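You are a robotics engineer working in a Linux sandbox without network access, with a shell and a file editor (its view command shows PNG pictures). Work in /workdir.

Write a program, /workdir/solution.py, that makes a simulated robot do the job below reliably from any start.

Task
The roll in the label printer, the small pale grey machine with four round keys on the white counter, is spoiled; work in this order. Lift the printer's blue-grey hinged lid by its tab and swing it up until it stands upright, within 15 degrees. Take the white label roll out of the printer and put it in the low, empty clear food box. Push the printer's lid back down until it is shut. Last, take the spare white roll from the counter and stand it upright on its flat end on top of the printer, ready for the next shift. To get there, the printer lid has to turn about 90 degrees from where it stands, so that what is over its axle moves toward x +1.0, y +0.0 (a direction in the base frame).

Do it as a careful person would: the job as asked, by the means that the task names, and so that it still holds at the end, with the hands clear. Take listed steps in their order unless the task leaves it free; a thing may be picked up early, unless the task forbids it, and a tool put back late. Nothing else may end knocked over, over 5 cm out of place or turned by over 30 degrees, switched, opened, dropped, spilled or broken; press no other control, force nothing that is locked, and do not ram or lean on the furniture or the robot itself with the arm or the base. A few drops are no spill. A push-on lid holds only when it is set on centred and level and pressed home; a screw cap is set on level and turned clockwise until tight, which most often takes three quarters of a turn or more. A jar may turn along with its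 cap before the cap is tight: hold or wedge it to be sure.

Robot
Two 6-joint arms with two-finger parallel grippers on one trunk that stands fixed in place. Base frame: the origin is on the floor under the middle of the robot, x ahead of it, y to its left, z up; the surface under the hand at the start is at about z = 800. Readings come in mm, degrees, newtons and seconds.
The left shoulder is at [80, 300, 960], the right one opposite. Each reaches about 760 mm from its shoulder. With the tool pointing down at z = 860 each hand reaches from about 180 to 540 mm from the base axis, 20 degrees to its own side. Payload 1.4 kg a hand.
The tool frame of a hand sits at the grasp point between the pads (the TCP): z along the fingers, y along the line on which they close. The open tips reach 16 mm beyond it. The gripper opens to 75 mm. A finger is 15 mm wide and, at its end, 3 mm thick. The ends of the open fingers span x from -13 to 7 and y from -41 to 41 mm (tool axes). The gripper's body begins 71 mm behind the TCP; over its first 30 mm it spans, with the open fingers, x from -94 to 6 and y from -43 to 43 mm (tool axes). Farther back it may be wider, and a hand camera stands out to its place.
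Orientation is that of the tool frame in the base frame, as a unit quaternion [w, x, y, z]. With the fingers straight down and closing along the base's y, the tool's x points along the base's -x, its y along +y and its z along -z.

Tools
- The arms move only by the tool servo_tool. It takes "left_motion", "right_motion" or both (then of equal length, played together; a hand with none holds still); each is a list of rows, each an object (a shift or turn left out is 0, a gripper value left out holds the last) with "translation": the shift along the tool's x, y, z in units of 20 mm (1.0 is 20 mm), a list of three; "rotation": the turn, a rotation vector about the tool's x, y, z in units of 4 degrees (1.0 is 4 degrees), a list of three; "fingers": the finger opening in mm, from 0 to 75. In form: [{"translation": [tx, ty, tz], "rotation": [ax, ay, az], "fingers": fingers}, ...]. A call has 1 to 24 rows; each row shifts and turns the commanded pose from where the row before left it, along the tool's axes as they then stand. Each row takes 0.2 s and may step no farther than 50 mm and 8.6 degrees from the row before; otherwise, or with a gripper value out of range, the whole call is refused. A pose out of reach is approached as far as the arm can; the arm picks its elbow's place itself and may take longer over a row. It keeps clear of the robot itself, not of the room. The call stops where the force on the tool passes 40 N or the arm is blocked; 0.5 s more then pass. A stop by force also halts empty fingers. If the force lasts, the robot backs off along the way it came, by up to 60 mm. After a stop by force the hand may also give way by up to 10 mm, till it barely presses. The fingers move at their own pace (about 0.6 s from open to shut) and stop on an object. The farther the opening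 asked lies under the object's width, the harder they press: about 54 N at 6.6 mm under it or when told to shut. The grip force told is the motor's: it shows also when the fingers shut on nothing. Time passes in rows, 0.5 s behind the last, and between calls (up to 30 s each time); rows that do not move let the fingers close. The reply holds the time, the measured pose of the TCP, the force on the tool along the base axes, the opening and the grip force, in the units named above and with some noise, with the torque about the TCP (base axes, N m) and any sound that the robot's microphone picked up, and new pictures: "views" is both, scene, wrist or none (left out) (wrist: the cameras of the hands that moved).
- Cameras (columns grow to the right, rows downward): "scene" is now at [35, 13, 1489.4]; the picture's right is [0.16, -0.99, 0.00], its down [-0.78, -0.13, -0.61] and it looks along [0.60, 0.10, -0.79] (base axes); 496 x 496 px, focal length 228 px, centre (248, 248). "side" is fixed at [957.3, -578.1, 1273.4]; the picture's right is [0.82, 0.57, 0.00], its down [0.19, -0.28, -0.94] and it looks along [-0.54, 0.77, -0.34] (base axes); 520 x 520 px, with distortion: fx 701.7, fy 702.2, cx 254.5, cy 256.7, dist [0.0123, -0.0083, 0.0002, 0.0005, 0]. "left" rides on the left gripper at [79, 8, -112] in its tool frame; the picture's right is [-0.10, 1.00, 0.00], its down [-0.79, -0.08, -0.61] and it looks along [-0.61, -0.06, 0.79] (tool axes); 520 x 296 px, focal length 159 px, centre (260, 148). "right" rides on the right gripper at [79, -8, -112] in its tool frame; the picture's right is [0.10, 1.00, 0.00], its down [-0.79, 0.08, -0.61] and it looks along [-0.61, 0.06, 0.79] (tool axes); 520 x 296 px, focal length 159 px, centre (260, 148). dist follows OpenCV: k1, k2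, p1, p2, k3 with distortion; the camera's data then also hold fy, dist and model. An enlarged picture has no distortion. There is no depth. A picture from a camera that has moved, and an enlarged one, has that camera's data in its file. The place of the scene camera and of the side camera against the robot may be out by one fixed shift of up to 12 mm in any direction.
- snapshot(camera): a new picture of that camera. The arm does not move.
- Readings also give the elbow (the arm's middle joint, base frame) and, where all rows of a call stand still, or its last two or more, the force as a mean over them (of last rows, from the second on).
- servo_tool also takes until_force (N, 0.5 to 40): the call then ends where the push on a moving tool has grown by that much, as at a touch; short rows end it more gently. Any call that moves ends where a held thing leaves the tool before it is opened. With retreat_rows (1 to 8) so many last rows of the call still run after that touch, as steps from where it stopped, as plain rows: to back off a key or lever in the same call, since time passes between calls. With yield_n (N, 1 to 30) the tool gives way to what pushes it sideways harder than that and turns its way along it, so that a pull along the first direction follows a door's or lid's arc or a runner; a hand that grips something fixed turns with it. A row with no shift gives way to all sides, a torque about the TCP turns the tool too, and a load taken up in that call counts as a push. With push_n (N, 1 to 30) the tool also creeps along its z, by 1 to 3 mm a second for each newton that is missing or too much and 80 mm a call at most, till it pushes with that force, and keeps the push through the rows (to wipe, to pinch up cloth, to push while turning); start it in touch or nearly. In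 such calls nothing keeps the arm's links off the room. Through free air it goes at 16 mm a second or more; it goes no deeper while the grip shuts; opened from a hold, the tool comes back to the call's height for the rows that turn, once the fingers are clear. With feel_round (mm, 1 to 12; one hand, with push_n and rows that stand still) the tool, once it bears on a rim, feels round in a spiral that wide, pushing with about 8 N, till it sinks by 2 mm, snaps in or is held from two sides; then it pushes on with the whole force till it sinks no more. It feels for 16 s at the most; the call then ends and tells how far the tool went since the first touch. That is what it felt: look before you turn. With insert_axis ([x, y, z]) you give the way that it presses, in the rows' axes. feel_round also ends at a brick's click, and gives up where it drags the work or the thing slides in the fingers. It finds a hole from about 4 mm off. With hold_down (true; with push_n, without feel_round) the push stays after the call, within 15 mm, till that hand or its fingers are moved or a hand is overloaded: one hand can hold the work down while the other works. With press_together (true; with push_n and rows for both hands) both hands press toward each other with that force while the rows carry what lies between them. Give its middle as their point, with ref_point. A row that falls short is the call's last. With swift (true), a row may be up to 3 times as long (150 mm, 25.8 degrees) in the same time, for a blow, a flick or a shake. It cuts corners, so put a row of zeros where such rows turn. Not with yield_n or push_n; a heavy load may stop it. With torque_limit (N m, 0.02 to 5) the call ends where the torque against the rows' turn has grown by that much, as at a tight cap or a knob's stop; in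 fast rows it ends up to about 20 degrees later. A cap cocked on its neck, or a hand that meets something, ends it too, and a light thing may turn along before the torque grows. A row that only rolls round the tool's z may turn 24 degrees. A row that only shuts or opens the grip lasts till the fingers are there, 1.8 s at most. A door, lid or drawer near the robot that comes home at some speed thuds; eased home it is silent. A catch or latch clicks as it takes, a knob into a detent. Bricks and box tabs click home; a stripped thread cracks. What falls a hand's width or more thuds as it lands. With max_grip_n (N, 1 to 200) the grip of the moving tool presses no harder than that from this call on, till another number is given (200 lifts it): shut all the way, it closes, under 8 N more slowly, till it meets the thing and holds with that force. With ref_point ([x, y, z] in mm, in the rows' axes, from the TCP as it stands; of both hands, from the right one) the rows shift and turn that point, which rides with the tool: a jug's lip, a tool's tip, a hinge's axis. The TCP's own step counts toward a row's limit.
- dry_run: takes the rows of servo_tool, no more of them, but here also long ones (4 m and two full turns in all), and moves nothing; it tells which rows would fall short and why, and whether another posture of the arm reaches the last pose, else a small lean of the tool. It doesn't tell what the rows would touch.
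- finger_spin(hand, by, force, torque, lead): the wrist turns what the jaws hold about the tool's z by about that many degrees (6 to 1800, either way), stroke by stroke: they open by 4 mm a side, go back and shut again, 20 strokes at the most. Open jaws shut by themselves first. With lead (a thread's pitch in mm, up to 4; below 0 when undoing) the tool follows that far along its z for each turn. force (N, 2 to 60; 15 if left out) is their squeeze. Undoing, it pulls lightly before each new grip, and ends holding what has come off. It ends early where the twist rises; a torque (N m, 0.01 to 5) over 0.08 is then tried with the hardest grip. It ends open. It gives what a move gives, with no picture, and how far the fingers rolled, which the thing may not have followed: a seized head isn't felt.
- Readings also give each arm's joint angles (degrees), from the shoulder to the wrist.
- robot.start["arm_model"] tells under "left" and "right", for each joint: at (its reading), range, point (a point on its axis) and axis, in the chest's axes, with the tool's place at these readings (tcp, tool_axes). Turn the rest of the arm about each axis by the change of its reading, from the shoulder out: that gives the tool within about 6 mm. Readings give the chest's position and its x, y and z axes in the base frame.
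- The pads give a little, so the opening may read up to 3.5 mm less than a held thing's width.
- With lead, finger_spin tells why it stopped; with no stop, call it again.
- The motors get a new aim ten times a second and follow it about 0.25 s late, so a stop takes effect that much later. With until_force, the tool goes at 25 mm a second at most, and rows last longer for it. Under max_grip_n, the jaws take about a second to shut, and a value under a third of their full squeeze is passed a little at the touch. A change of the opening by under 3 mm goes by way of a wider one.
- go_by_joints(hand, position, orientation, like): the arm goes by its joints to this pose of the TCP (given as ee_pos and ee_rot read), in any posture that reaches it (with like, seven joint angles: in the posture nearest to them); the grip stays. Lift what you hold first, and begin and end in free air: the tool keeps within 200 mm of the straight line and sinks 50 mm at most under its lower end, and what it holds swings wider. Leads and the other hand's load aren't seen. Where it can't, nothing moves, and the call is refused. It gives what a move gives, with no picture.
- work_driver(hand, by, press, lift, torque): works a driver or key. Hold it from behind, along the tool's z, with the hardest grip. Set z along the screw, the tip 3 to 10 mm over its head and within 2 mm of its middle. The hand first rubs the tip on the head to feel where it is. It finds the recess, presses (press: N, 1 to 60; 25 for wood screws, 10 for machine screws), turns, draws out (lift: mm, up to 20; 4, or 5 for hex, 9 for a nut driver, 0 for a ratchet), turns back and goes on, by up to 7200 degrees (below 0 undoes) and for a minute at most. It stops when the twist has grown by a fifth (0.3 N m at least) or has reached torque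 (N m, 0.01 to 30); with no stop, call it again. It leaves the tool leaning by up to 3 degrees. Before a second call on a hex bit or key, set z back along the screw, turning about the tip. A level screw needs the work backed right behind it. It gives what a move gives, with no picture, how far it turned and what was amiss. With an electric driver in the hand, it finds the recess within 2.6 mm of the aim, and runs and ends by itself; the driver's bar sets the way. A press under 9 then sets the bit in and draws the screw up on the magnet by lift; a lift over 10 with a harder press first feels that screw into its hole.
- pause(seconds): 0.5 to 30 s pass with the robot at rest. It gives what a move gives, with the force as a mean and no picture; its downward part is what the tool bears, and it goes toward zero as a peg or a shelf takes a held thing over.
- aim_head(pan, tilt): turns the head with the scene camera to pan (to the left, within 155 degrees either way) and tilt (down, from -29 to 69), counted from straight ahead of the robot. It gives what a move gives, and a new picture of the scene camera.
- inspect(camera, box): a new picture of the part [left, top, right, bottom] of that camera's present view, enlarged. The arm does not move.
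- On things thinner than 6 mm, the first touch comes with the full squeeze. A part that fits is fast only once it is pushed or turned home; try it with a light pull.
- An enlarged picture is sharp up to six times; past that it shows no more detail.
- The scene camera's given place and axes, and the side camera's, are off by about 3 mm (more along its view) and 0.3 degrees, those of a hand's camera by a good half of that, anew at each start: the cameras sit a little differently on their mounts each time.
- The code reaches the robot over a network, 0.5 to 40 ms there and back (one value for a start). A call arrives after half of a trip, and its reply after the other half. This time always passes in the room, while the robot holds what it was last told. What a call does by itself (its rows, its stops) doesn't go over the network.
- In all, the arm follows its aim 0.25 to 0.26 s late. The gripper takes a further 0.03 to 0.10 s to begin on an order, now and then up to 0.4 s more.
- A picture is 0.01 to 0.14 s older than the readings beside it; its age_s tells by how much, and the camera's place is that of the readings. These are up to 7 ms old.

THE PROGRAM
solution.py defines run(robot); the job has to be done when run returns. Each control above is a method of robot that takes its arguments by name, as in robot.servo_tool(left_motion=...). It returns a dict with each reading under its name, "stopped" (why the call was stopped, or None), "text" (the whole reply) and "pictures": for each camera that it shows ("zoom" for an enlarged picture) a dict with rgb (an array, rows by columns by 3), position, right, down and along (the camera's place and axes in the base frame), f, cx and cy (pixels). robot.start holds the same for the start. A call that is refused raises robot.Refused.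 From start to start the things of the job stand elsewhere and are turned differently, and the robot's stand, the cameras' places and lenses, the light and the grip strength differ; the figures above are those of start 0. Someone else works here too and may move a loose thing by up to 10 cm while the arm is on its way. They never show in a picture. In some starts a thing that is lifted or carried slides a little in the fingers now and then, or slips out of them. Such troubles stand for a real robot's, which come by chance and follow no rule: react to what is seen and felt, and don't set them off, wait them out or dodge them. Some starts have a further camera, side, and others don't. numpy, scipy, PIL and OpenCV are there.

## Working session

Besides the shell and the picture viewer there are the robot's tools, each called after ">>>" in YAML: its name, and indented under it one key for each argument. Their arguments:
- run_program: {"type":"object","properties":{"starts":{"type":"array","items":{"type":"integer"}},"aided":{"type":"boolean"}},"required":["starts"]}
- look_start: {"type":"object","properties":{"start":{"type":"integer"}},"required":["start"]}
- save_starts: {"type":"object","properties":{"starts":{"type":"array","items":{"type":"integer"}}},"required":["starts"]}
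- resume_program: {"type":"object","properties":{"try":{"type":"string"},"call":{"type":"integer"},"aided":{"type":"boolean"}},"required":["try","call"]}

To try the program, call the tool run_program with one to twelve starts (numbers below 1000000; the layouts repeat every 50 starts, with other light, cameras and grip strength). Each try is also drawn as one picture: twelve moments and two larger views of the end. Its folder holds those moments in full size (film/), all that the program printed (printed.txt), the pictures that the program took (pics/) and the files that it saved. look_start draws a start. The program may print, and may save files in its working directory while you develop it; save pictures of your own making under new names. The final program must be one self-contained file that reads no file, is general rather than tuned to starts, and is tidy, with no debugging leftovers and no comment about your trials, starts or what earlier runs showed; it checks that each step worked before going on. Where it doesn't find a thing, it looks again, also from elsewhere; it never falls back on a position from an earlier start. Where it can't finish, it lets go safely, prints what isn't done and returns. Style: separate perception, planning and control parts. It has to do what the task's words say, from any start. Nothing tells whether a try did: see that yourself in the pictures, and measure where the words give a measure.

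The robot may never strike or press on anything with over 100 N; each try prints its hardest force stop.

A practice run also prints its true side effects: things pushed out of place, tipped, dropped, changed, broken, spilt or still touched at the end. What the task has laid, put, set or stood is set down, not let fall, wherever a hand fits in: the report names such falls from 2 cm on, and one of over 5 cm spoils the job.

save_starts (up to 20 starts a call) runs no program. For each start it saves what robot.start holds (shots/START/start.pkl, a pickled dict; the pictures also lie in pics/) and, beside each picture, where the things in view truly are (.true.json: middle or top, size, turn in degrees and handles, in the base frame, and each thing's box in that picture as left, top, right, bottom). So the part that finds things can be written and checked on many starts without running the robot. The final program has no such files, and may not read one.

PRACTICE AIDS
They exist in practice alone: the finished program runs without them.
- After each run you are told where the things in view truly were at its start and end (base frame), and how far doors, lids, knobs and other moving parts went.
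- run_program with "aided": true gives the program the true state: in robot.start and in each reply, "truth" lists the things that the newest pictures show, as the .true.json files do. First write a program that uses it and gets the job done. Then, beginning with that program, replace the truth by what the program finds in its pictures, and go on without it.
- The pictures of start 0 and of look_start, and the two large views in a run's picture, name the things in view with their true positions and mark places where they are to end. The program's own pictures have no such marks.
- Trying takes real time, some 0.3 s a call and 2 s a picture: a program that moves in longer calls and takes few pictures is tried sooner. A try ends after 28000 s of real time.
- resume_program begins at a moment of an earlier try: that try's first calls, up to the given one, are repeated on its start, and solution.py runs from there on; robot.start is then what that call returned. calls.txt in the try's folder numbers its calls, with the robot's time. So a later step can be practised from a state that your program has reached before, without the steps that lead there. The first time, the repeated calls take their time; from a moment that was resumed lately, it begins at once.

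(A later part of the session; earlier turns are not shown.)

View /workdir/view/a.png

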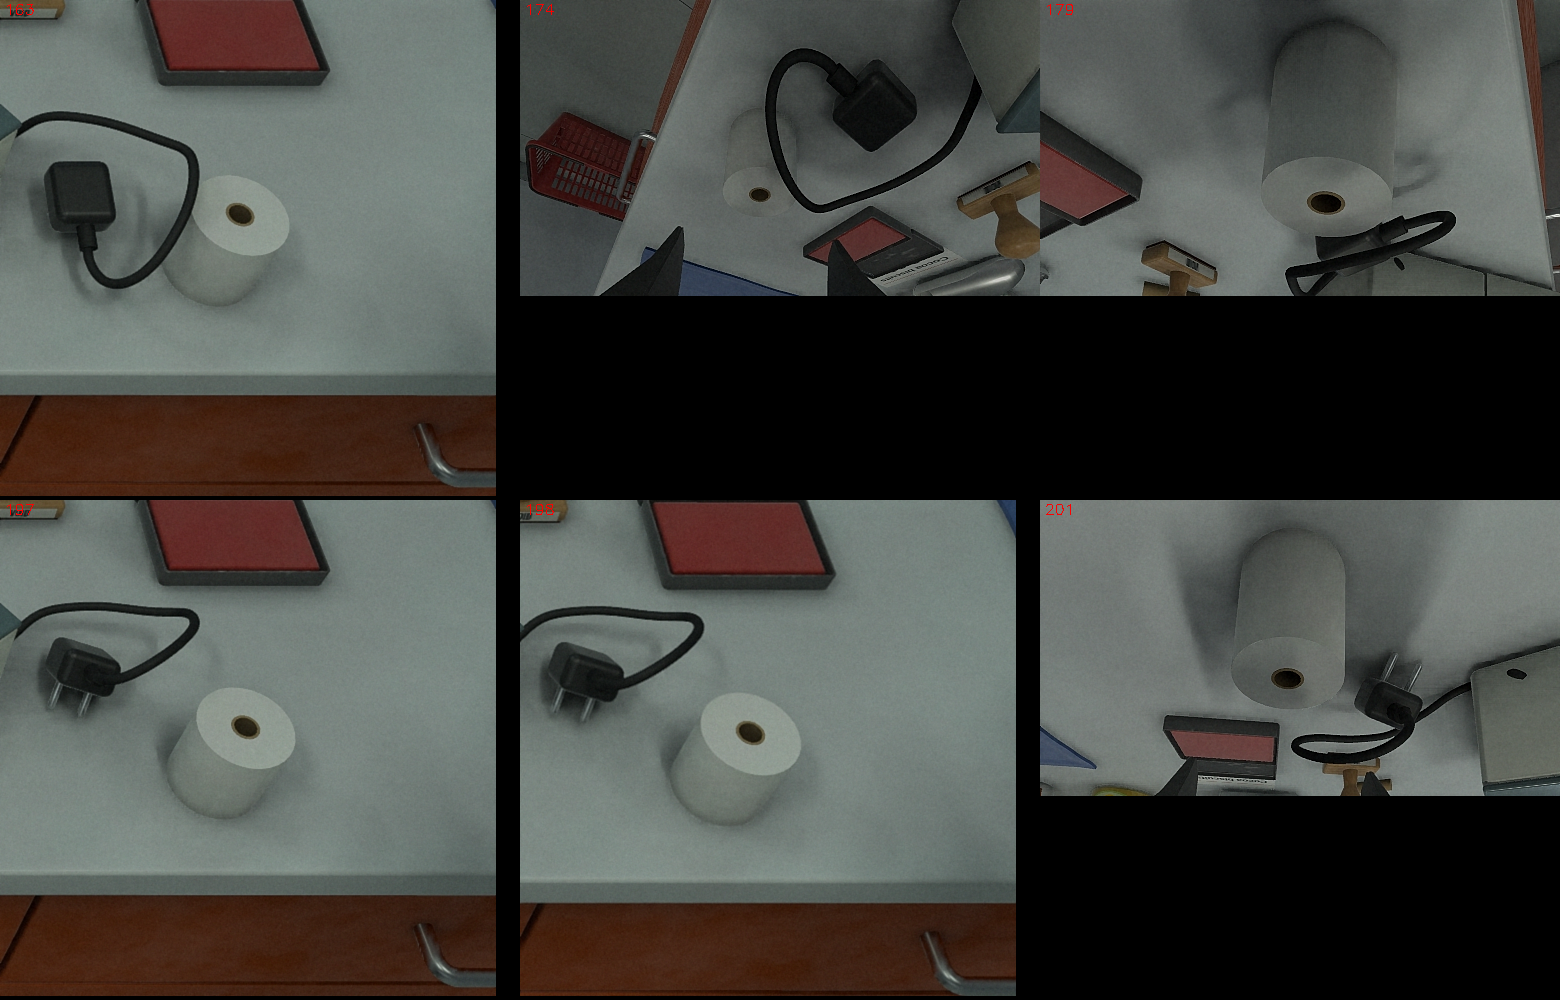

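>>> run_program:
  starts: [1118,1119,1120,1121,1123,1124,1125,1126,1128,1129,1130,1150]

```text
start 1118: the program ran to its end; ended at 422 s after 186 calls; force stops 0; side effects: none; picture: runs/038_start1118/film.png
truly, at the start (base frame, mm): printer lid middle [554.0, 17.0, 889.0], turned to -0.0 degrees (shut 0.0, open 105.0); sample box middle [550.0, 309.0, 830.0], turned -122.0 degrees; label roll middle [563.0, -131.0, 829.0], turned 45.0 degrees; label printer middle [490.0, 23.0, 842.0], turned -96.0 degrees; biscuit price key middle [436.0, 85.0, 887.0], slid to -0.0 (shut 0.0, open 2.0); ink pad middle [650.0, -280.0, 808.0], turned -90.0 degrees; rusk price key middle [432.0, 48.0, 887.0], slid to -0.0 (shut 0.0, open 2.0); print key middle [425.0, -27.0, 887.0], slid to -0.0 (shut 0.0, open 2.0); sweets price key middle [428.0, 11.0, 887.0], slid to -0.0 (shut 0.0, open 2.0); rubber stamp middle [650.0, -140.0, 839.0], turned -90.0 degrees; left counter drawer middle [570.0, 210.0, 645.0], slid to 0.0 (shut 0.0, open 380.0); right counter drawer middle [570.0, -470.0, 645.0], slid to 0.0 (shut 0.0, open 380.0); shop scale tare button middle [746.0, 310.0, 864.0], slid to -0.0 (shut 0.0, open 2.0); old price card middle [747.0, -290.0, 800.0], turned -90.0 degrees; microfibre cloth middle [571.0, -631.0, 803.0], its own corners [[405.0, -461.0, 803.0], [403.0, -785.0, 804.0], [726.0, -793.0, 803.0], [728.0, -470.0, 805.0]], 100% lying open; empty roll core middle [725.0, -95.0, 808.0], turned 16.0 degrees
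truly, at the end (base frame, mm): printer lid middle [554.0, 17.0, 889.0], turned to -0.0 degrees (shut 0.0, open 105.0); label roll middle [559.0, 310.0, 831.0], turned 170.0 degrees; sample box middle [550.0, 309.0, 830.0], turned -122.0 degrees; label roll middle [554.0, 16.0, 919.0], turned 22.0 degrees; label printer middle [490.0, 23.0, 842.0], turned -96.0 degrees; microfibre cloth middle [571.0, -631.0, 803.0], its own corners [[405.0, -461.0, 803.0], [403.0, -785.0, 804.0], [726.0, -793.0, 803.0], [728.0, -470.0, 805.0]], 100% lying open; biscuit price key middle [436.0, 85.0, 887.0], slid to -0.0 (shut 0.0, open 2.0)
truly, parts that move: printer lid turns from 0 (shut) to 105 (open) degrees: -0 at the start, -0 to 89.5 on the way, -0 at the end; biscuit price key slides from 0 (shut) to 2 (open) mm: -0 at the start, -0 to -0 on the way, -0 at the end; rusk price key slides from 0 (shut) to 2 (open) mm: -0 at the start, -0 to -0 on the way, -0 at the end; print key slides from 0 (shut) to 2 (open) mm: -0 at the start, -0 to -0 on the way, -0 at the end; sweets price key slides from 0 (shut) to 2 (open) mm: -0 at the start, -0 to -0 on the way, -0 at the end; left counter drawer slides from 0 (shut) to 380 (open) mm: 0 at the start, 0 to 0 on the way, 0 at the end; right counter drawer slides from 0 (shut) to 380 (open) mm: 0 at the start, 0 to 0 on the way, 0 at the end; shop scale tare button slides from 0 (shut) to 2 (open) mm: -0 at the start, -0 to -0 on the way, -0 at the end
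Done.

start 1119: the program ran to its end; ended at 374 s after 168 calls; force stops 0; side effects: none; picture: runs/038_start1119/film.png
truly, at the start (base frame, mm): printer lid middle [562.0, -77.0, 889.0], turned to -0.0 degrees (shut 0.0, open 105.0); sample box middle [496.0, 258.0, 830.0], turned -91.0 degrees; label roll middle [499.0, -253.0, 829.0], turned 80.0 degrees; label printer middle [521.0, -26.0, 843.0], turned -141.0 degrees; label printer plug middle [573.0, -192.0, 821.0], turned -92.0 degrees; label printer cord middle [597.0, -164.0, 813.0]; biscuit price key middle [528.0, 55.0, 887.0], slid to -0.0 (shut 0.0, open 2.0); print key middle [440.0, -15.0, 887.0], slid to -0.0 (shut 0.0, open 2.0); rusk price key middle [498.0, 32.0, 887.0], slid to -0.0 (shut 0.0, open 2.0); sweets price key middle [469.0, 8.0, 887.0], slid to -0.0 (shut 0.0, open 2.0); rubber stamp middle [700.0, -290.0, 839.0], turned -90.0 degrees; ink pad middle [700.0, -430.0, 808.0], turned -90.0 degrees; scan key middle [615.0, 560.0, 829.0], slid to -0.0 (shut 0.0, open 2.0); price checker middle [630.0, 560.0, 814.0], turned -90.0 degrees; empty roll core middle [775.0, -245.0, 808.0], turned -150.0 degrees; left counter drawer middle [620.0, 60.0, 645.0], slid to 0.0 (shut 0.0, open 380.0)
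truly, at the end (base frame, mm): printer lid middle [562.0, -77.0, 889.0], turned to -0.0 degrees (shut 0.0, open 105.0); label roll middle [492.0, 260.0, 831.0], turned -4.0 degrees; sample box middle [496.0, 258.0, 830.0], turned -91.0 degrees; label roll middle [558.0, -78.0, 920.0], turned 67.0 degrees; label printer middle [521.0, -26.0, 843.0], turned -141.0 degrees; scan key middle [615.0, 560.0, 829.0], slid to -0.0 (shut 0.0, open 2.0); price checker middle [630.0, 560.0, 814.0], turned -90.0 degrees
truly, parts that move: printer lid turns from 0 (shut) to 105 (open) degrees: -0 at the start, -0 to 90.1 on the way, -0 at the end; biscuit price key slides from 0 (shut) to 2 (open) mm: -0 at the start, -0 to -0 on the way, -0 at the end; print key slides from 0 (shut) to 2 (open) mm: -0 at the start, -0 to -0 on the way, -0 at the end; rusk price key slides from 0 (shut) to 2 (open) mm: -0 at the start, -0 to -0 on the way, -0 at the end; sweets price key slides from 0 (shut) to 2 (open) mm: -0 at the start, -0 to -0 on the way, -0 at the end; scan key slides from 0 (shut) to 2 (open) mm: -0 at the start, -0 to -0 on the way, -0 at the end; left counter drawer slides from 0 (shut) to 380 (open) mm: 0 at the start, 0 to 0 on the way, 0 at the end; shop scale tare button slides from 0 (shut) to 2 (open) mm: -0 at the start, -0 to -0 on the way, -0 at the end
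Done.

start 1120: the program ran to its end; ended at 332 s after 146 calls; force stops 0; side effects: none; picture: runs/038_start1120/film.png
truly, at the start (base frame, mm): printer lid middle [493.0, -34.0, 889.0], turned to -0.0 degrees (shut 0.0, open 105.0); sample box middle [461.0, 364.0, 830.0], turned -59.0 degrees; label roll middle [419.0, -300.0, 829.0], turned 162.0 degrees; label printer middle [430.0, -22.0, 842.0], turned -101.0 degrees; ink pad middle [600.0, -330.0, 808.0], turned -90.0 degrees; rubber stamp middle [600.0, -190.0, 839.0], turned -90.0 degrees; print key middle [360.0, -65.0, 887.0], slid to -0.0 (shut 0.0, open 2.0); biscuit price key middle [383.0, 45.0, 887.0], slid to -0.0 (shut 0.0, open 2.0); sweets price key middle [368.0, -28.0, 887.0], slid to -0.0 (shut 0.0, open 2.0); rusk price key middle [375.0, 9.0, 887.0], slid to -0.0 (shut 0.0, open 2.0); shop scale tare button middle [696.0, 260.0, 864.0], slid to -0.0 (shut 0.0, open 2.0); left counter drawer middle [520.0, 160.0, 645.0], slid to 0.0 (shut 0.0, open 380.0); old price card middle [697.0, -340.0, 800.0], turned -90.0 degrees; empty roll core middle [674.0, -145.0, 808.0], turned 41.0 degrees; label printer cord middle [647.0, -101.0, 814.0]; right counter drawer middle [520.0, -520.0, 645.0], slid to 0.0 (shut 0.0, open 380.0)
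truly, at the end (base frame, mm): printer lid middle [493.0, -34.0, 889.0], turned to -0.0 degrees (shut 0.0, open 105.0); label roll middle [462.0, 364.0, 831.0], turned 33.0 degrees; sample box middle [461.0, 364.0, 830.0], turned -59.0 degrees; label roll middle [494.0, -30.0, 919.0], turned -167.0 degrees; label printer middle [430.0, -22.0, 842.0], turned -101.0 degrees; scan key middle [515.0, 660.0, 829.0], slid to -0.0 (shut 0.0, open 2.0); ink pad middle [600.0, -330.0, 808.0], turned -90.0 degrees; price checker middle [530.0, 660.0, 814.0], turned -90.0 degrees; microfibre cloth middle [521.0, -681.0, 803.0], its own corners [[355.0, -511.0, 803.0], [353.0, -835.0, 804.0], [676.0, -843.0, 803.0], [678.0, -520.0, 805.0]], 100% lying open; print key middle [360.0, -65.0, 887.0], slid to -0.0 (shut 0.0, open 2.0); biscuit price key middle [383.0, 45.0, 887.0], slid to -0.0 (shut 0.0, open 2.0)
truly, parts that move: printer lid turns from 0 (shut) to 105 (open) degrees: -0 at the start, -0 to 88.9 on the way, -0 at the end; print key slides from 0 (shut) to 2 (open) mm: -0 at the start, -0 to -0 on the way, -0 at the end; biscuit price key slides from 0 (shut) to 2 (open) mm: -0 at the start, -0 to -0 on the way, -0 at the end; sweets price key slides from 0 (shut) to 2 (open) mm: -0 at the start, -0 to -0 on the way, -0 at the end; rusk price key slides from 0 (shut) to 2 (open) mm: -0 at the start, -0 to -0 on the way, -0 at the end; shop scale tare button slides from 0 (shut) to 2 (open) mm: -0 at the start, -0 to -0 on the way, -0 at the end; left counter drawer slides from 0 (shut) to 380 (open) mm: 0 at the start, 0 to 0 on the way, 0 at the end; right counter drawer slides from 0 (shut) to 380 (open) mm: 0 at the start, 0 to 0 on the way, 0 at the end
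Done.

start 1121: the program ran to its end; ended at 435 s after 191 calls; force stops 0; side effects: none; picture: runs/038_start1121/film.png
truly, at the start (base frame, mm): printer lid middle [557.0, 30.0, 889.0], turned to -0.0 degrees (shut 0.0, open 105.0); sample box middle [407.0, 271.0, 830.0], turned 158.0 degrees; label roll middle [466.0, -128.0, 829.0], turned -4.0 degrees; label printer middle [493.0, 24.0, 842.0], turned -85.0 degrees; ink pad middle [600.0, -330.0, 808.0], turned -90.0 degrees; biscuit price key middle [428.0, 74.0, 887.0], slid to -0.0 (shut 0.0, open 2.0); rubber stamp middle [600.0, -190.0, 839.0], turned -90.0 degrees; rusk price key middle [432.0, 37.0, 887.0], slid to -0.0 (shut 0.0, open 2.0); print key middle [438.0, -38.0, 887.0], slid to -0.0 (shut 0.0, open 2.0); sweets price key middle [435.0, 0.0, 887.0], slid to -0.0 (shut 0.0, open 2.0); shop scale tare button middle [696.0, 260.0, 864.0], slid to -0.0 (shut 0.0, open 2.0); left counter drawer middle [520.0, 160.0, 645.0], slid to 0.0 (shut 0.0, open 380.0); old price card middle [697.0, -340.0, 800.0], turned -90.0 degrees; empty roll core middle [675.0, -145.0, 808.0], turned -150.0 degrees; right counter drawer middle [520.0, -520.0, 645.0], slid to 0.0 (shut 0.0, open 380.0); label printer cord middle [706.0, -94.0, 813.0]
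truly, at the end (base frame, mm): printer lid middle [557.0, 30.0, 889.0], turned to -0.0 degrees (shut 0.0, open 105.0); label roll middle [407.0, 267.0, 831.0], turned -109.0 degrees; sample box middle [407.0, 271.0, 830.0], turned 158.0 degrees; label roll middle [556.0, 32.0, 919.0], turned 20.0 degrees; label printer middle [493.0, 24.0, 842.0], turned -85.0 degrees; scan key middle [515.0, 660.0, 829.0], slid to -0.0 (shut 0.0, open 2.0); price checker middle [530.0, 660.0, 814.0], turned -90.0 degrees; ink pad middle [600.0, -330.0, 808.0], turned -90.0 degrees; microfibre cloth middle [521.0, -681.0, 803.0], its own corners [[355.0, -511.0, 803.0], [353.0, -835.0, 804.0], [676.0, -843.0, 803.0], [678.0, -520.0, 805.0]], 100% lying open; biscuit price key middle [428.0, 75.0, 887.0], slid to -0.0 (shut 0.0, open 2.0)
truly, parts that move: printer lid turns from 0 (shut) to 105 (open) degrees: -0 at the start, -0 to 91.9 on the way, -0 at the end; biscuit price key slides from 0 (shut) to 2 (open) mm: -0 at the start, -0 to -0 on the way, -0 at the end; rusk price key slides from 0 (shut) to 2 (open) mm: -0 at the start, -0 to -0 on the way, -0 at the end; print key slides from 0 (shut) to 2 (open) mm: -0 at the start, -0 to -0 on the way, -0 at the end; sweets price key slides from 0 (shut) to 2 (open) mm: -0 at the start, -0 to -0 on the way, -0 at the end; shop scale tare button slides from 0 (shut) to 2 (open) mm: -0 at the start, -0 to -0 on the way, -0 at the end; left counter drawer slides from 0 (shut) to 380 (open) mm: 0 at the start, 0 to 0 on the way, 0 at the end; right counter drawer slides from 0 (shut) to 380 (open) mm: 0 at the start, 0 to 0 on the way, 0 at the end
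Looking again: the spare roll is not where it was.
Done.

start 1123: the program ran to its end; ended at 387 s after 179 calls; force stops 0; side effects: none; picture: runs/038_start1123/film.png
truly, at the start (base frame, mm): printer lid middle [569.0, -38.0, 889.0], turned to -0.0 degrees (shut 0.0, open 105.0); sample box middle [535.0, 307.0, 830.0], turned -158.0 degrees; label roll middle [487.0, -187.0, 829.0], turned 85.0 degrees; label printer middle [513.0, -7.0, 842.0], turned -119.0 degrees; ink pad middle [650.0, -330.0, 808.0], turned -90.0 degrees; biscuit price key middle [489.0, 71.0, 887.0], slid to -0.0 (shut 0.0, open 2.0); rusk price key middle [470.0, 39.0, 887.0], slid to -0.0 (shut 0.0, open 2.0); print key middle [434.0, -27.0, 887.0], slid to -0.0 (shut 0.0, open 2.0); rubber stamp middle [650.0, -190.0, 839.0], turned -90.0 degrees; sweets price key middle [452.0, 6.0, 887.0], slid to -0.0 (shut 0.0, open 2.0); left counter drawer middle [570.0, 160.0, 645.0], slid to 0.0 (shut 0.0, open 380.0); shop scale tare button middle [746.0, 260.0, 864.0], slid to -0.0 (shut 0.0, open 2.0); label printer cord middle [692.0, -104.0, 814.0]; old price card middle [747.0, -340.0, 800.0], turned -90.0 degrees; right counter drawer middle [570.0, -520.0, 645.0], slid to 0.0 (shut 0.0, open 380.0); empty roll core middle [725.0, -145.0, 808.0], turned -150.0 degrees
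truly, at the end (base frame, mm): printer lid middle [569.0, -38.0, 889.0], turned to -0.0 degrees (shut 0.0, open 105.0); label roll middle [516.0, 309.0, 831.0], turned 121.0 degrees; sample box middle [533.0, 313.0, 830.0], turned -156.0 degrees; label roll middle [571.0, -35.0, 919.0], turned 85.0 degrees; label printer middle [513.0, -7.0, 842.0], turned -119.0 degrees; scan key middle [565.0, 660.0, 829.0], slid to -0.0 (shut 0.0, open 2.0); price checker middle [580.0, 660.0, 814.0], turned -90.0 degrees
truly, parts that move: printer lid turns from 0 (shut) to 105 (open) degrees: -0 at the start, -0 to 90.4 on the way, -0 at the end; biscuit price key slides from 0 (shut) to 2 (open) mm: -0 at the start, -0 to -0 on the way, -0 at the end; rusk price key slides from 0 (shut) to 2 (open) mm: -0 at the start, -0 to -0 on the way, -0 at the end; print key slides from 0 (shut) to 2 (open) mm: -0 at the start, -0 to -0 on the way, -0 at the end; sweets price key slides from 0 (shut) to 2 (open) mm: -0 at the start, -0 to -0 on the way, -0 at the end; left counter drawer slides from 0 (shut) to 380 (open) mm: 0 at the start, 0 to 0 on the way, 0 at the end; shop scale tare button slides from 0 (shut) to 2 (open) mm: -0 at the start, -0 to -0 on the way, -0 at the end; right counter drawer slides from 0 (shut) to 380 (open) mm: 0 at the start, 0 to 0 on the way, 0 at the end
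Done.

start 1124: the program ran to its end; ended at 413 s after 179 calls; force stops 0; side effects: none; picture: runs/038_start1124/film.png
truly, at the start (base frame, mm): printer lid middle [497.0, 101.0, 889.0], turned to -0.0 degrees (shut 0.0, open 105.0); sample box middle [456.0, 305.0, 830.0], turned 172.0 degrees; label roll middle [468.0, -286.0, 829.0], turned -168.0 degrees; label printer middle [461.0, 48.0, 842.0], turned -34.0 degrees; ink pad middle [600.0, -330.0, 808.0], turned -90.0 degrees; rubber stamp middle [600.0, -190.0, 839.0], turned -90.0 degrees; biscuit price key middle [381.0, 30.0, 887.0], slid to -0.0 (shut 0.0, open 2.0); print key middle [474.0, -33.0, 887.0], slid to -0.0 (shut 0.0, open 2.0); rusk price key middle [412.0, 9.0, 887.0], slid to -0.0 (shut 0.0, open 2.0); sweets price key middle [443.0, -12.0, 887.0], slid to -0.0 (shut 0.0, open 2.0); shop scale tare button middle [696.0, 260.0, 864.0], slid to -0.0 (shut 0.0, open 2.0); left counter drawer middle [520.0, 160.0, 645.0], slid to 0.0 (shut 0.0, open 380.0); old price card middle [697.0, -340.0, 800.0], turned -90.0 degrees; empty roll core middle [675.0, -145.0, 808.0], turned -150.0 degrees; right counter drawer middle [520.0, -520.0, 645.0], slid to 0.0 (shut 0.0, open 380.0); scan key middle [515.0, 660.0, 829.0], slid to -0.0 (shut 0.0, open 2.0)
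truly, at the end (base frame, mm): printer lid middle [497.0, 101.0, 889.0], turned to -0.0 degrees (shut 0.0, open 105.0); label roll middle [451.0, 303.0, 831.0], turned -104.0 degrees; sample box middle [456.0, 305.0, 830.0], turned 171.0 degrees; label roll middle [496.0, 101.0, 919.0], turned -128.0 degrees; label printer middle [461.0, 48.0, 842.0], turned -34.0 degrees; scan key middle [515.0, 660.0, 829.0], slid to -0.0 (shut 0.0, open 2.0); price checker middle [530.0, 660.0, 814.0], turned -90.0 degrees; ink pad middle [600.0, -330.0, 808.0], turned -90.0 degrees; microfibre cloth middle [521.0, -681.0, 803.0], its own corners [[355.0, -511.0, 803.0], [353.0, -835.0, 804.0], [676.0, -843.0, 803.0], [678.0, -520.0, 805.0]], 100% lying open
truly, parts that move: printer lid turns from 0 (shut) to 105 (open) degrees: -0 at the start, -0 to 89.6 on the way, -0 at the end; biscuit price key slides from 0 (shut) to 2 (open) mm: -0 at the start, -0 to -0 on the way, -0 at the end; print key slides from 0 (shut) to 2 (open) mm: -0 at the start, -0 to -0 on the way, -0 at the end; rusk price key slides from 0 (shut) to 2 (open) mm: -0 at the start, -0 to -0 on the way, -0 at the end; sweets price key slides from 0 (shut) to 2 (open) mm: -0 at the start, -0 to -0 on the way, -0 at the end; shop scale tare button slides from 0 (shut) to 2 (open) mm: -0 at the start, -0 to -0 on the way, -0 at the end; left counter drawer slides from 0 (shut) to 380 (open) mm: 0 at the start, 0 to 0 on the way, 0 at the end; right counter drawer slides from 0 (shut) to 380 (open) mm: 0 at the start, 0 to 0 on the way, 0 at the end
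Done.

start 1125: the program ran to its end; ended at 429 s after 183 calls; force stops 0; side effects: none; picture: runs/038_start1125/film.png
truly, at the start (base frame, mm): printer lid middle [582.0, 17.0, 889.0], turned to -0.0 degrees (shut 0.0, open 105.0); sample box middle [472.0, 355.0, 830.0], turned 81.0 degrees; label roll middle [511.0, -247.0, 829.0], turned -48.0 degrees; label printer middle [518.0, 20.0, 842.0], turned -93.0 degrees; biscuit price key middle [461.0, 79.0, 887.0], slid to -0.0 (shut 0.0, open 2.0); ink pad middle [650.0, -280.0, 808.0], turned -90.0 degrees; rusk price key middle [459.0, 41.0, 887.0], slid to -0.0 (shut 0.0, open 2.0); print key middle [455.0, -34.0, 887.0], slid to -0.0 (shut 0.0, open 2.0); sweets price key middle [457.0, 4.0, 887.0], slid to -0.0 (shut 0.0, open 2.0); rubber stamp middle [650.0, -140.0, 839.0], turned -90.0 degrees; left counter drawer middle [570.0, 210.0, 645.0], slid to 0.0 (shut 0.0, open 380.0); right counter drawer middle [570.0, -470.0, 645.0], slid to 0.0 (shut 0.0, open 380.0); shop scale tare button middle [746.0, 310.0, 864.0], slid to -0.0 (shut 0.0, open 2.0); old price card middle [747.0, -290.0, 800.0], turned -90.0 degrees; microfibre cloth middle [571.0, -631.0, 803.0], its own corners [[405.0, -461.0, 803.0], [403.0, -785.0, 804.0], [726.0, -793.0, 803.0], [728.0, -470.0, 805.0]], 100% lying open; empty roll core middle [725.0, -95.0, 808.0], turned 179.0 degrees
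truly, at the end (base frame, mm): printer lid middle [582.0, 17.0, 889.0], turned to -0.0 degrees (shut 0.0, open 105.0); label roll middle [472.0, 357.0, 831.0], turned -6.0 degrees; sample box middle [472.0, 355.0, 830.0], turned 81.0 degrees; label roll middle [584.0, 18.0, 919.0], turned -15.0 degrees; label printer middle [518.0, 20.0, 842.0], turned -93.0 degrees; microfibre cloth middle [571.0, -631.0, 803.0], its own corners [[405.0, -461.0, 803.0], [403.0, -785.0, 804.0], [726.0, -793.0, 803.0], [728.0, -470.0, 805.0]], 100% lying open
truly, parts that move: printer lid turns from 0 (shut) to 105 (open) degrees: -0 at the start, -0 to 91.6 on the way, -0 at the end; biscuit price key slides from 0 (shut) to 2 (open) mm: -0 at the start, -0 to -0 on the way, -0 at the end; rusk price key slides from 0 (shut) to 2 (open) mm: -0 at the start, -0 to -0 on the way, -0 at the end; print key slides from 0 (shut) to 2 (open) mm: -0 at the start, -0 to -0 on the way, -0 at the end; sweets price key slides from 0 (shut) to 2 (open) mm: -0 at the start, -0 to -0 on the way, -0 at the end; left counter drawer slides from 0 (shut) to 380 (open) mm: 0 at the start, 0 to 0 on the way, 0 at the end; right counter drawer slides from 0 (shut) to 380 (open) mm: 0 at the start, 0 to 0 on the way, 0 at the end; shop scale tare button slides from 0 (shut) to 2 (open) mm: -0 at the start, -0 to -0 on the way, -0 at the end
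Done.

start 1126: the program ran to its end; ended at 400 s after 166 calls; force stops 0; side effects: none; picture: runs/038_start1126/film.png
truly, at the start (base frame, mm): printer lid middle [571.0, 31.0, 889.0], turned to -0.0 degrees (shut 0.0, open 105.0); sample box middle [584.0, 318.0, 830.0], turned 121.0 degrees; label roll middle [477.0, -181.0, 829.0], turned 153.0 degrees; label printer middle [510.0, 51.0, 842.0], turned -108.0 degrees; biscuit price key middle [471.0, 123.0, 887.0], slid to -0.0 (shut 0.0, open 2.0); rusk price key middle [460.0, 88.0, 887.0], slid to -0.0 (shut 0.0, open 2.0); ink pad middle [650.0, -280.0, 808.0], turned -90.0 degrees; sweets price key middle [448.0, 52.0, 887.0], slid to -0.0 (shut 0.0, open 2.0); print key middle [436.0, 16.0, 887.0], slid to -0.0 (shut 0.0, open 2.0); rubber stamp middle [650.0, -140.0, 839.0], turned -90.0 degrees; left counter drawer middle [570.0, 210.0, 645.0], slid to 0.0 (shut 0.0, open 380.0); right counter drawer middle [570.0, -470.0, 645.0], slid to 0.0 (shut 0.0, open 380.0); shop scale tare button middle [746.0, 310.0, 864.0], slid to -0.0 (shut 0.0, open 2.0); old price card middle [747.0, -290.0, 800.0], turned -90.0 degrees; empty roll core middle [710.0, -132.0, 808.0], turned 93.0 degrees; microfibre cloth middle [571.0, -631.0, 803.0], its own corners [[405.0, -461.0, 803.0], [403.0, -785.0, 804.0], [726.0, -793.0, 803.0], [728.0, -470.0, 805.0]], 100% lying open
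truly, at the end (base frame, mm): printer lid middle [571.0, 31.0, 889.0], turned to -0.0 degrees (shut 0.0, open 105.0); label roll middle [587.0, 319.0, 831.0], turned -141.0 degrees; sample box middle [584.0, 318.0, 830.0], turned 121.0 degrees; label roll middle [568.0, 24.0, 919.0], turned 167.0 degrees; label printer middle [510.0, 51.0, 842.0], turned -108.0 degrees; biscuit price key middle [471.0, 123.0, 887.0], slid to -0.0 (shut 0.0, open 2.0); microfibre cloth middle [571.0, -631.0, 803.0], its own corners [[405.0, -461.0, 803.0], [403.0, -785.0, 804.0], [726.0, -793.0, 803.0], [728.0, -470.0, 805.0]], 100% lying open; rusk price key middle [460.0, 87.0, 887.0], slid to -0.0 (shut 0.0, open 2.0)
truly, parts that move: printer lid turns from 0 (shut) to 105 (open) degrees: -0 at the start, -0 to 90.4 on the way, -0 at the end; biscuit price key slides from 0 (shut) to 2 (open) mm: -0 at the start, -0 to -0 on the way, -0 at the end; rusk price key slides from 0 (shut) to 2 (open) mm: -0 at the start, -0 to -0 on the way, -0 at the end; sweets price key slides from 0 (shut) to 2 (open) mm: -0 at the start, -0 to -0 on the way, -0 at the end; print key slides from 0 (shut) to 2 (open) mm: -0 at the start, -0 to -0 on the way, -0 at the end; left counter drawer slides from 0 (shut) to 380 (open) mm: 0 at the start, 0 to 0 on the way, 0 at the end; right counter drawer slides from 0 (shut) to 380 (open) mm: 0 at the start, 0 to 0 on the way, 0 at the end; shop scale tare button slides from 0 (shut) to 2 (open) mm: -0 at the start, -0 to -0 on the way, -0 at the end
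Done.

start 1128: the program ran to its end; ended at 339 s after 149 calls; force stops 0; side effects: none; picture: runs/038_start1128/film.png
truly, at the start (base frame, mm): printer lid middle [591.0, 153.0, 889.0], turned to -0.0 degrees (shut 0.0, open 105.0); sample box middle [531.0, 363.0, 830.0], turned -172.0 degrees; label roll middle [421.0, -319.0, 829.0], turned 15.0 degrees; label printer middle [532.0, 127.0, 842.0], turned -67.0 degrees; biscuit price key middle [455.0, 155.0, 887.0], slid to -0.0 (shut 0.0, open 2.0); rusk price key middle [469.0, 121.0, 887.0], slid to -0.0 (shut 0.0, open 2.0); sweets price key middle [484.0, 86.0, 887.0], slid to -0.0 (shut 0.0, open 2.0); ink pad middle [650.0, -330.0, 808.0], turned -90.0 degrees; print key middle [499.0, 52.0, 887.0], slid to -0.0 (shut 0.0, open 2.0); rubber stamp middle [650.0, -190.0, 839.0], turned -90.0 degrees; left counter drawer middle [570.0, 160.0, 645.0], slid to 0.0 (shut 0.0, open 380.0); shop scale tare button middle [746.0, 260.0, 864.0], slid to -0.0 (shut 0.0, open 2.0); old price card middle [747.0, -340.0, 800.0], turned -90.0 degrees; right counter drawer middle [570.0, -520.0, 645.0], slid to 0.0 (shut 0.0, open 380.0); empty roll core middle [725.0, -145.0, 808.0], turned -150.0 degrees; scan key middle [565.0, 660.0, 829.0], slid to -0.0 (shut 0.0, open 2.0)
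truly, at the end (base frame, mm): printer lid middle [591.0, 153.0, 889.0], turned to -0.0 degrees (shut 0.0, open 105.0); label roll middle [506.0, 365.0, 831.0], turned 111.0 degrees; sample box middle [531.0, 366.0, 830.0], turned -173.0 degrees; label roll middle [597.0, 140.0, 919.0], turned 57.0 degrees; label printer middle [532.0, 127.0, 842.0], turned -67.0 degrees; biscuit price key middle [455.0, 155.0, 887.0], slid to -0.0 (shut 0.0, open 2.0); rusk price key middle [469.0, 121.0, 887.0], slid to -0.0 (shut 0.0, open 2.0); scan key middle [565.0, 660.0, 829.0], slid to -0.0 (shut 0.0, open 2.0); microfibre cloth middle [571.0, -681.0, 803.0], its own corners [[405.0, -511.0, 803.0], [403.0, -835.0, 804.0], [726.0, -843.0, 803.0], [728.0, -520.0, 805.0]], 100% lying open; sweets price key middle [484.0, 86.0, 887.0], slid to -0.0 (shut 0.0, open 2.0); price checker middle [580.0, 660.0, 814.0], turned -90.0 degrees; ink pad middle [650.0, -330.0, 808.0], turned -90.0 degrees
truly, parts that move: printer lid turns from 0 (shut) to 105 (open) degrees: -0 at the start, -0 to 88.1 on the way, -0 at the end; biscuit price key slides from 0 (shut) to 2 (open) mm: -0 at the start, -0 to -0 on the way, -0 at the end; rusk price key slides from 0 (shut) to 2 (open) mm: -0 at the start, -0 to -0 on the way, -0 at the end; sweets price key slides from 0 (shut) to 2 (open) mm: -0 at the start, -0 to -0 on the way, -0 at the end; print key slides from 0 (shut) to 2 (open) mm: -0 at the start, -0 to -0 on the way, -0 at the end; left counter drawer slides from 0 (shut) to 380 (open) mm: 0 at the start, 0 to 0 on the way, 0 at the end; shop scale tare button slides from 0 (shut) to 2 (open) mm: -0 at the start, -0 to -0 on the way, -0 at the end; right counter drawer slides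 from 0 (shut) to 380 (open) mm: 0 at the start, 0 to 0 on the way, 0 at the end
Done.

start 1129: the program ran to its end; ended at 357 s after 154 calls; force stops 0; side effects: none; picture: runs/038_start1129/film.png
truly, at the start (base frame, mm): printer lid middle [518.0, 73.0, 889.0], turned to -0.0 degrees (shut 0.0, open 105.0); sample box middle [415.0, 377.0, 830.0], turned -142.0 degrees; label roll middle [368.0, -143.0, 829.0], turned 4.0 degrees; label printer middle [477.0, 123.0, 842.0], turned -140.0 degrees; biscuit price key middle [482.0, 204.0, 887.0], slid to -0.0 (shut 0.0, open 2.0); rusk price key middle [453.0, 180.0, 887.0], slid to -0.0 (shut 0.0, open 2.0); sweets price key middle [425.0, 156.0, 887.0], slid to -0.0 (shut 0.0, open 2.0); print key middle [396.0, 132.0, 887.0], slid to -0.0 (shut 0.0, open 2.0); ink pad middle [600.0, -330.0, 808.0], turned -90.0 degrees; rubber stamp middle [600.0, -190.0, 839.0], turned -90.0 degrees; shop scale tare button middle [696.0, 260.0, 864.0], slid to -0.0 (shut 0.0, open 2.0); left counter drawer middle [520.0, 160.0, 645.0], slid to 0.0 (shut 0.0, open 380.0); old price card middle [697.0, -340.0, 800.0], turned -90.0 degrees; empty roll core middle [675.0, -145.0, 808.0], turned -150.0 degrees; right counter drawer middle [520.0, -520.0, 645.0], slid to 0.0 (shut 0.0, open 380.0); label printer cord middle [628.0, -36.0, 816.0]
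truly, at the end (base frame, mm): printer lid middle [518.0, 73.0, 889.0], turned to -0.0 degrees (shut 0.0, open 105.0); label roll middle [412.0, 382.0, 831.0], turned -49.0 degrees; sample box middle [415.0, 377.0, 830.0], turned -142.0 degrees; label roll middle [520.0, 71.0, 919.0], turned 37.0 degrees; label printer middle [477.0, 123.0, 842.0], turned -140.0 degrees; rusk price key middle [453.0, 180.0, 887.0], slid to -0.0 (shut 0.0, open 2.0); biscuit price key middle [482.0, 204.0, 887.0], slid to -0.0 (shut 0.0, open 2.0); sweets price key middle [425.0, 156.0, 887.0], slid to -0.0 (shut 0.0, open 2.0); print key middle [396.0, 132.0, 887.0], slid to -0.0 (shut 0.0, open 2.0); scan key middle [515.0, 660.0, 829.0], slid to -0.0 (shut 0.0, open 2.0); price checker middle [530.0, 660.0, 814.0], turned -90.0 degrees; ink pad middle [600.0, -330.0, 808.0], turned -90.0 degrees; microfibre cloth middle [521.0, -681.0, 803.0], its own corners [[355.0, -511.0, 803.0], [353.0, -835.0, 804.0], [676.0, -843.0, 803.0], [678.0, -520.0, 805.0]], 100% lying open
truly, parts that move: printer lid turns from 0 (shut) to 105 (open) degrees: -0 at the start, -0 to 87 on the way, -0 at the end; biscuit price key slides from 0 (shut) to 2 (open) mm: -0 at the start, -0 to -0 on the way, -0 at the end; rusk price key slides from 0 (shut) to 2 (open) mm: -0 at the start, -0 to -0 on the way, -0 at the end; sweets price key slides from 0 (shut) to 2 (open) mm: -0 at the start, -0 to -0 on the way, -0 at the end; print key slides from 0 (shut) to 2 (open) mm: -0 at the start, -0 to -0 on the way, -0 at the end; shop scale tare button slides from 0 (shut) to 2 (open) mm: -0 at the start, -0 to -0 on the way, -0 at the end; left counter drawer slides from 0 (shut) to 380 (open) mm: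 0 at the start, 0 to 0 on the way, 0 at the end; right counter drawer slides from 0 (shut) to 380 (open) mm: 0 at the start, 0 to 0 on the way, 0 at the end
Done.

start 1130: the program ran to its end; ended at 414 s after 187 calls; force stops 0; side effects: none; picture: runs/038_start1130/film.png
truly, at the start (base frame, mm): printer lid middle [573.0, 11.0, 889.0], turned to -0.0 degrees (shut 0.0, open 105.0); sample box middle [472.0, 304.0, 830.0], turned -166.0 degrees; label roll middle [565.0, -208.0, 829.0], turned -86.0 degrees; label printer middle [512.0, -12.0, 842.0], turned -69.0 degrees; print key middle [477.0, -86.0, 887.0], slid to -0.0 (shut 0.0, open 2.0); ink pad middle [650.0, -330.0, 808.0], turned -90.0 degrees; sweets price key middle [464.0, -51.0, 887.0], slid to -0.0 (shut 0.0, open 2.0); rubber stamp middle [650.0, -190.0, 839.0], turned -90.0 degrees; biscuit price key middle [437.0, 19.0, 887.0], slid to -0.0 (shut 0.0, open 2.0); rusk price key middle [450.0, -16.0, 887.0], slid to -0.0 (shut 0.0, open 2.0); left counter drawer middle [570.0, 160.0, 645.0], slid to 0.0 (shut 0.0, open 380.0); shop scale tare button middle [746.0, 260.0, 864.0], slid to -0.0 (shut 0.0, open 2.0); old price card middle [747.0, -340.0, 800.0], turned -90.0 degrees; right counter drawer middle [570.0, -520.0, 645.0], slid to 0.0 (shut 0.0, open 380.0); empty roll core middle [725.0, -145.0, 808.0], turned -150.0 degrees; scan key middle [565.0, 660.0, 829.0], slid to -0.0 (shut 0.0, open 2.0)
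truly, at the end (base frame, mm): printer lid middle [573.0, 11.0, 889.0], turned to -0.0 degrees (shut 0.0, open 105.0); label roll middle [472.0, 307.0, 831.0], turned 108.0 degrees; sample box middle [472.0, 304.0, 830.0], turned -166.0 degrees; label roll middle [571.0, 11.0, 919.0], turned -62.0 degrees; label printer middle [512.0, -12.0, 842.0], turned -69.0 degrees; scan key middle [565.0, 660.0, 829.0], slid to -0.0 (shut 0.0, open 2.0); microfibre cloth middle [571.0, -681.0, 803.0], its own corners [[405.0, -511.0, 803.0], [403.0, -835.0, 804.0], [726.0, -843.0, 803.0], [728.0, -520.0, 805.0]], 100% lying open; print key middle [477.0, -86.0, 887.0], slid to -0.0 (shut 0.0, open 2.0); price checker middle [580.0, 660.0, 814.0], turned -90.0 degrees; ink pad middle [650.0, -330.0, 808.0], turned -90.0 degrees
truly, parts that move: printer lid turns from 0 (shut) to 105 (open) degrees: -0 at the start, -0 to 91.6 on the way, -0 at the end; print key slides from 0 (shut) to 2 (open) mm: -0 at the start, -0 to -0 on the way, -0 at the end; sweets price key slides from 0 (shut) to 2 (open) mm: -0 at the start, -0 to -0 on the way, -0 at the end; biscuit price key slides from 0 (shut) to 2 (open) mm: -0 at the start, -0 to -0 on the way, -0 at the end; rusk price key slides from 0 (shut) to 2 (open) mm: -0 at the start, -0 to -0 on the way, -0 at the end; left counter drawer slides from 0 (shut) to 380 (open) mm: 0 at the start, 0 to 0 on the way, 0 at the end; shop scale tare button slides from 0 (shut) to 2 (open) mm: -0 at the start, -0 to -0 on the way, -0 at the end; right counter drawer slides from 0 (shut) to 380 (open) mm: 0 at the start, 0 to 0 on the way, 0 at the end
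Done.

start 1150: the program ran to its end; ended at 461 s after 193 calls; force stops 0; side effects: none; picture: runs/038_start1150/film.png
truly, at the start (base frame, mm): printer lid middle [592.0, 70.0, 889.0], turned to -0.0 degrees (shut 0.0, open 105.0); sample box middle [601.0, 271.0, 830.0], turned 99.0 degrees; label roll middle [570.0, -72.0, 829.0], turned 114.0 degrees; label printer middle [527.0, 70.0, 842.0], turned -90.0 degrees; biscuit price key middle [468.0, 126.0, 887.0], slid to -0.0 (shut 0.0, open 2.0); rusk price key middle [468.0, 89.0, 887.0], slid to -0.0 (shut 0.0, open 2.0); ink pad middle [650.0, -280.0, 808.0], turned -90.0 degrees; sweets price key middle [468.0, 51.0, 887.0], slid to -0.0 (shut 0.0, open 2.0); print key middle [468.0, 14.0, 887.0], slid to -0.0 (shut 0.0, open 2.0); rubber stamp middle [650.0, -140.0, 839.0], turned -90.0 degrees; left counter drawer middle [570.0, 210.0, 645.0], slid to 0.0 (shut 0.0, open 380.0); right counter drawer middle [570.0, -470.0, 645.0], slid to 0.0 (shut 0.0, open 380.0); shop scale tare button middle [746.0, 310.0, 864.0], slid to -0.0 (shut 0.0, open 2.0); old price card middle [747.0, -290.0, 800.0], turned -90.0 degrees; microfibre cloth middle [571.0, -631.0, 803.0], its own corners [[405.0, -461.0, 803.0], [403.0, -785.0, 804.0], [726.0, -793.0, 803.0], [728.0, -470.0, 805.0]], 100% lying open; empty roll core middle [725.0, -95.0, 808.0], turned -150.0 degrees
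truly, at the end (base frame, mm): printer lid middle [592.0, 70.0, 889.0], turned to -0.0 degrees (shut 0.0, open 105.0); label roll middle [606.0, 264.0, 831.0], turned 6.0 degrees; sample box middle [601.0, 271.0, 830.0], turned 99.0 degrees; label roll middle [588.0, 67.0, 919.0], turned 102.0 degrees; label printer middle [528.0, 70.0, 842.0], turned -90.0 degrees; biscuit price key middle [468.0, 126.0, 887.0], slid to -0.0 (shut 0.0, open 2.0); microfibre cloth middle [571.0, -631.0, 803.0], its own corners [[405.0, -461.0, 803.0], [403.0, -785.0, 804.0], [726.0, -793.0, 803.0], [728.0, -470.0, 805.0]], 100% lying open; rusk price key middle [468.0, 89.0, 887.0], slid to -0.0 (shut 0.0, open 2.0)
truly, parts that move: printer lid turns from 0 (shut) to 105 (open) degrees: -0 at the start, -0 to 91.9 on the way, -0 at the end; biscuit price key slides from 0 (shut) to 2 (open) mm: -0 at the start, -0 to -0 on the way, -0 at the end; rusk price key slides from 0 (shut) to 2 (open) mm: -0 at the start, -0 to -0 on the way, -0 at the end; sweets price key slides from 0 (shut) to 2 (open) mm: -0 at the start, -0 to -0 on the way, -0 at the end; print key slides from 0 (shut) to 2 (open) mm: -0 at the start, -0 to -0 on the way, -0 at the end; left counter drawer slides from 0 (shut) to 380 (open) mm: 0 at the start, 0 to 0 on the way, 0 at the end; right counter drawer slides from 0 (shut) to 380 (open) mm: 0 at the start, 0 to 0 on the way, 0 at the end; shop scale tare button slides from 0 (shut) to 2 (open) mm: -0 at the start, -0 to -0 on the way, -0 at the end
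Done.
```

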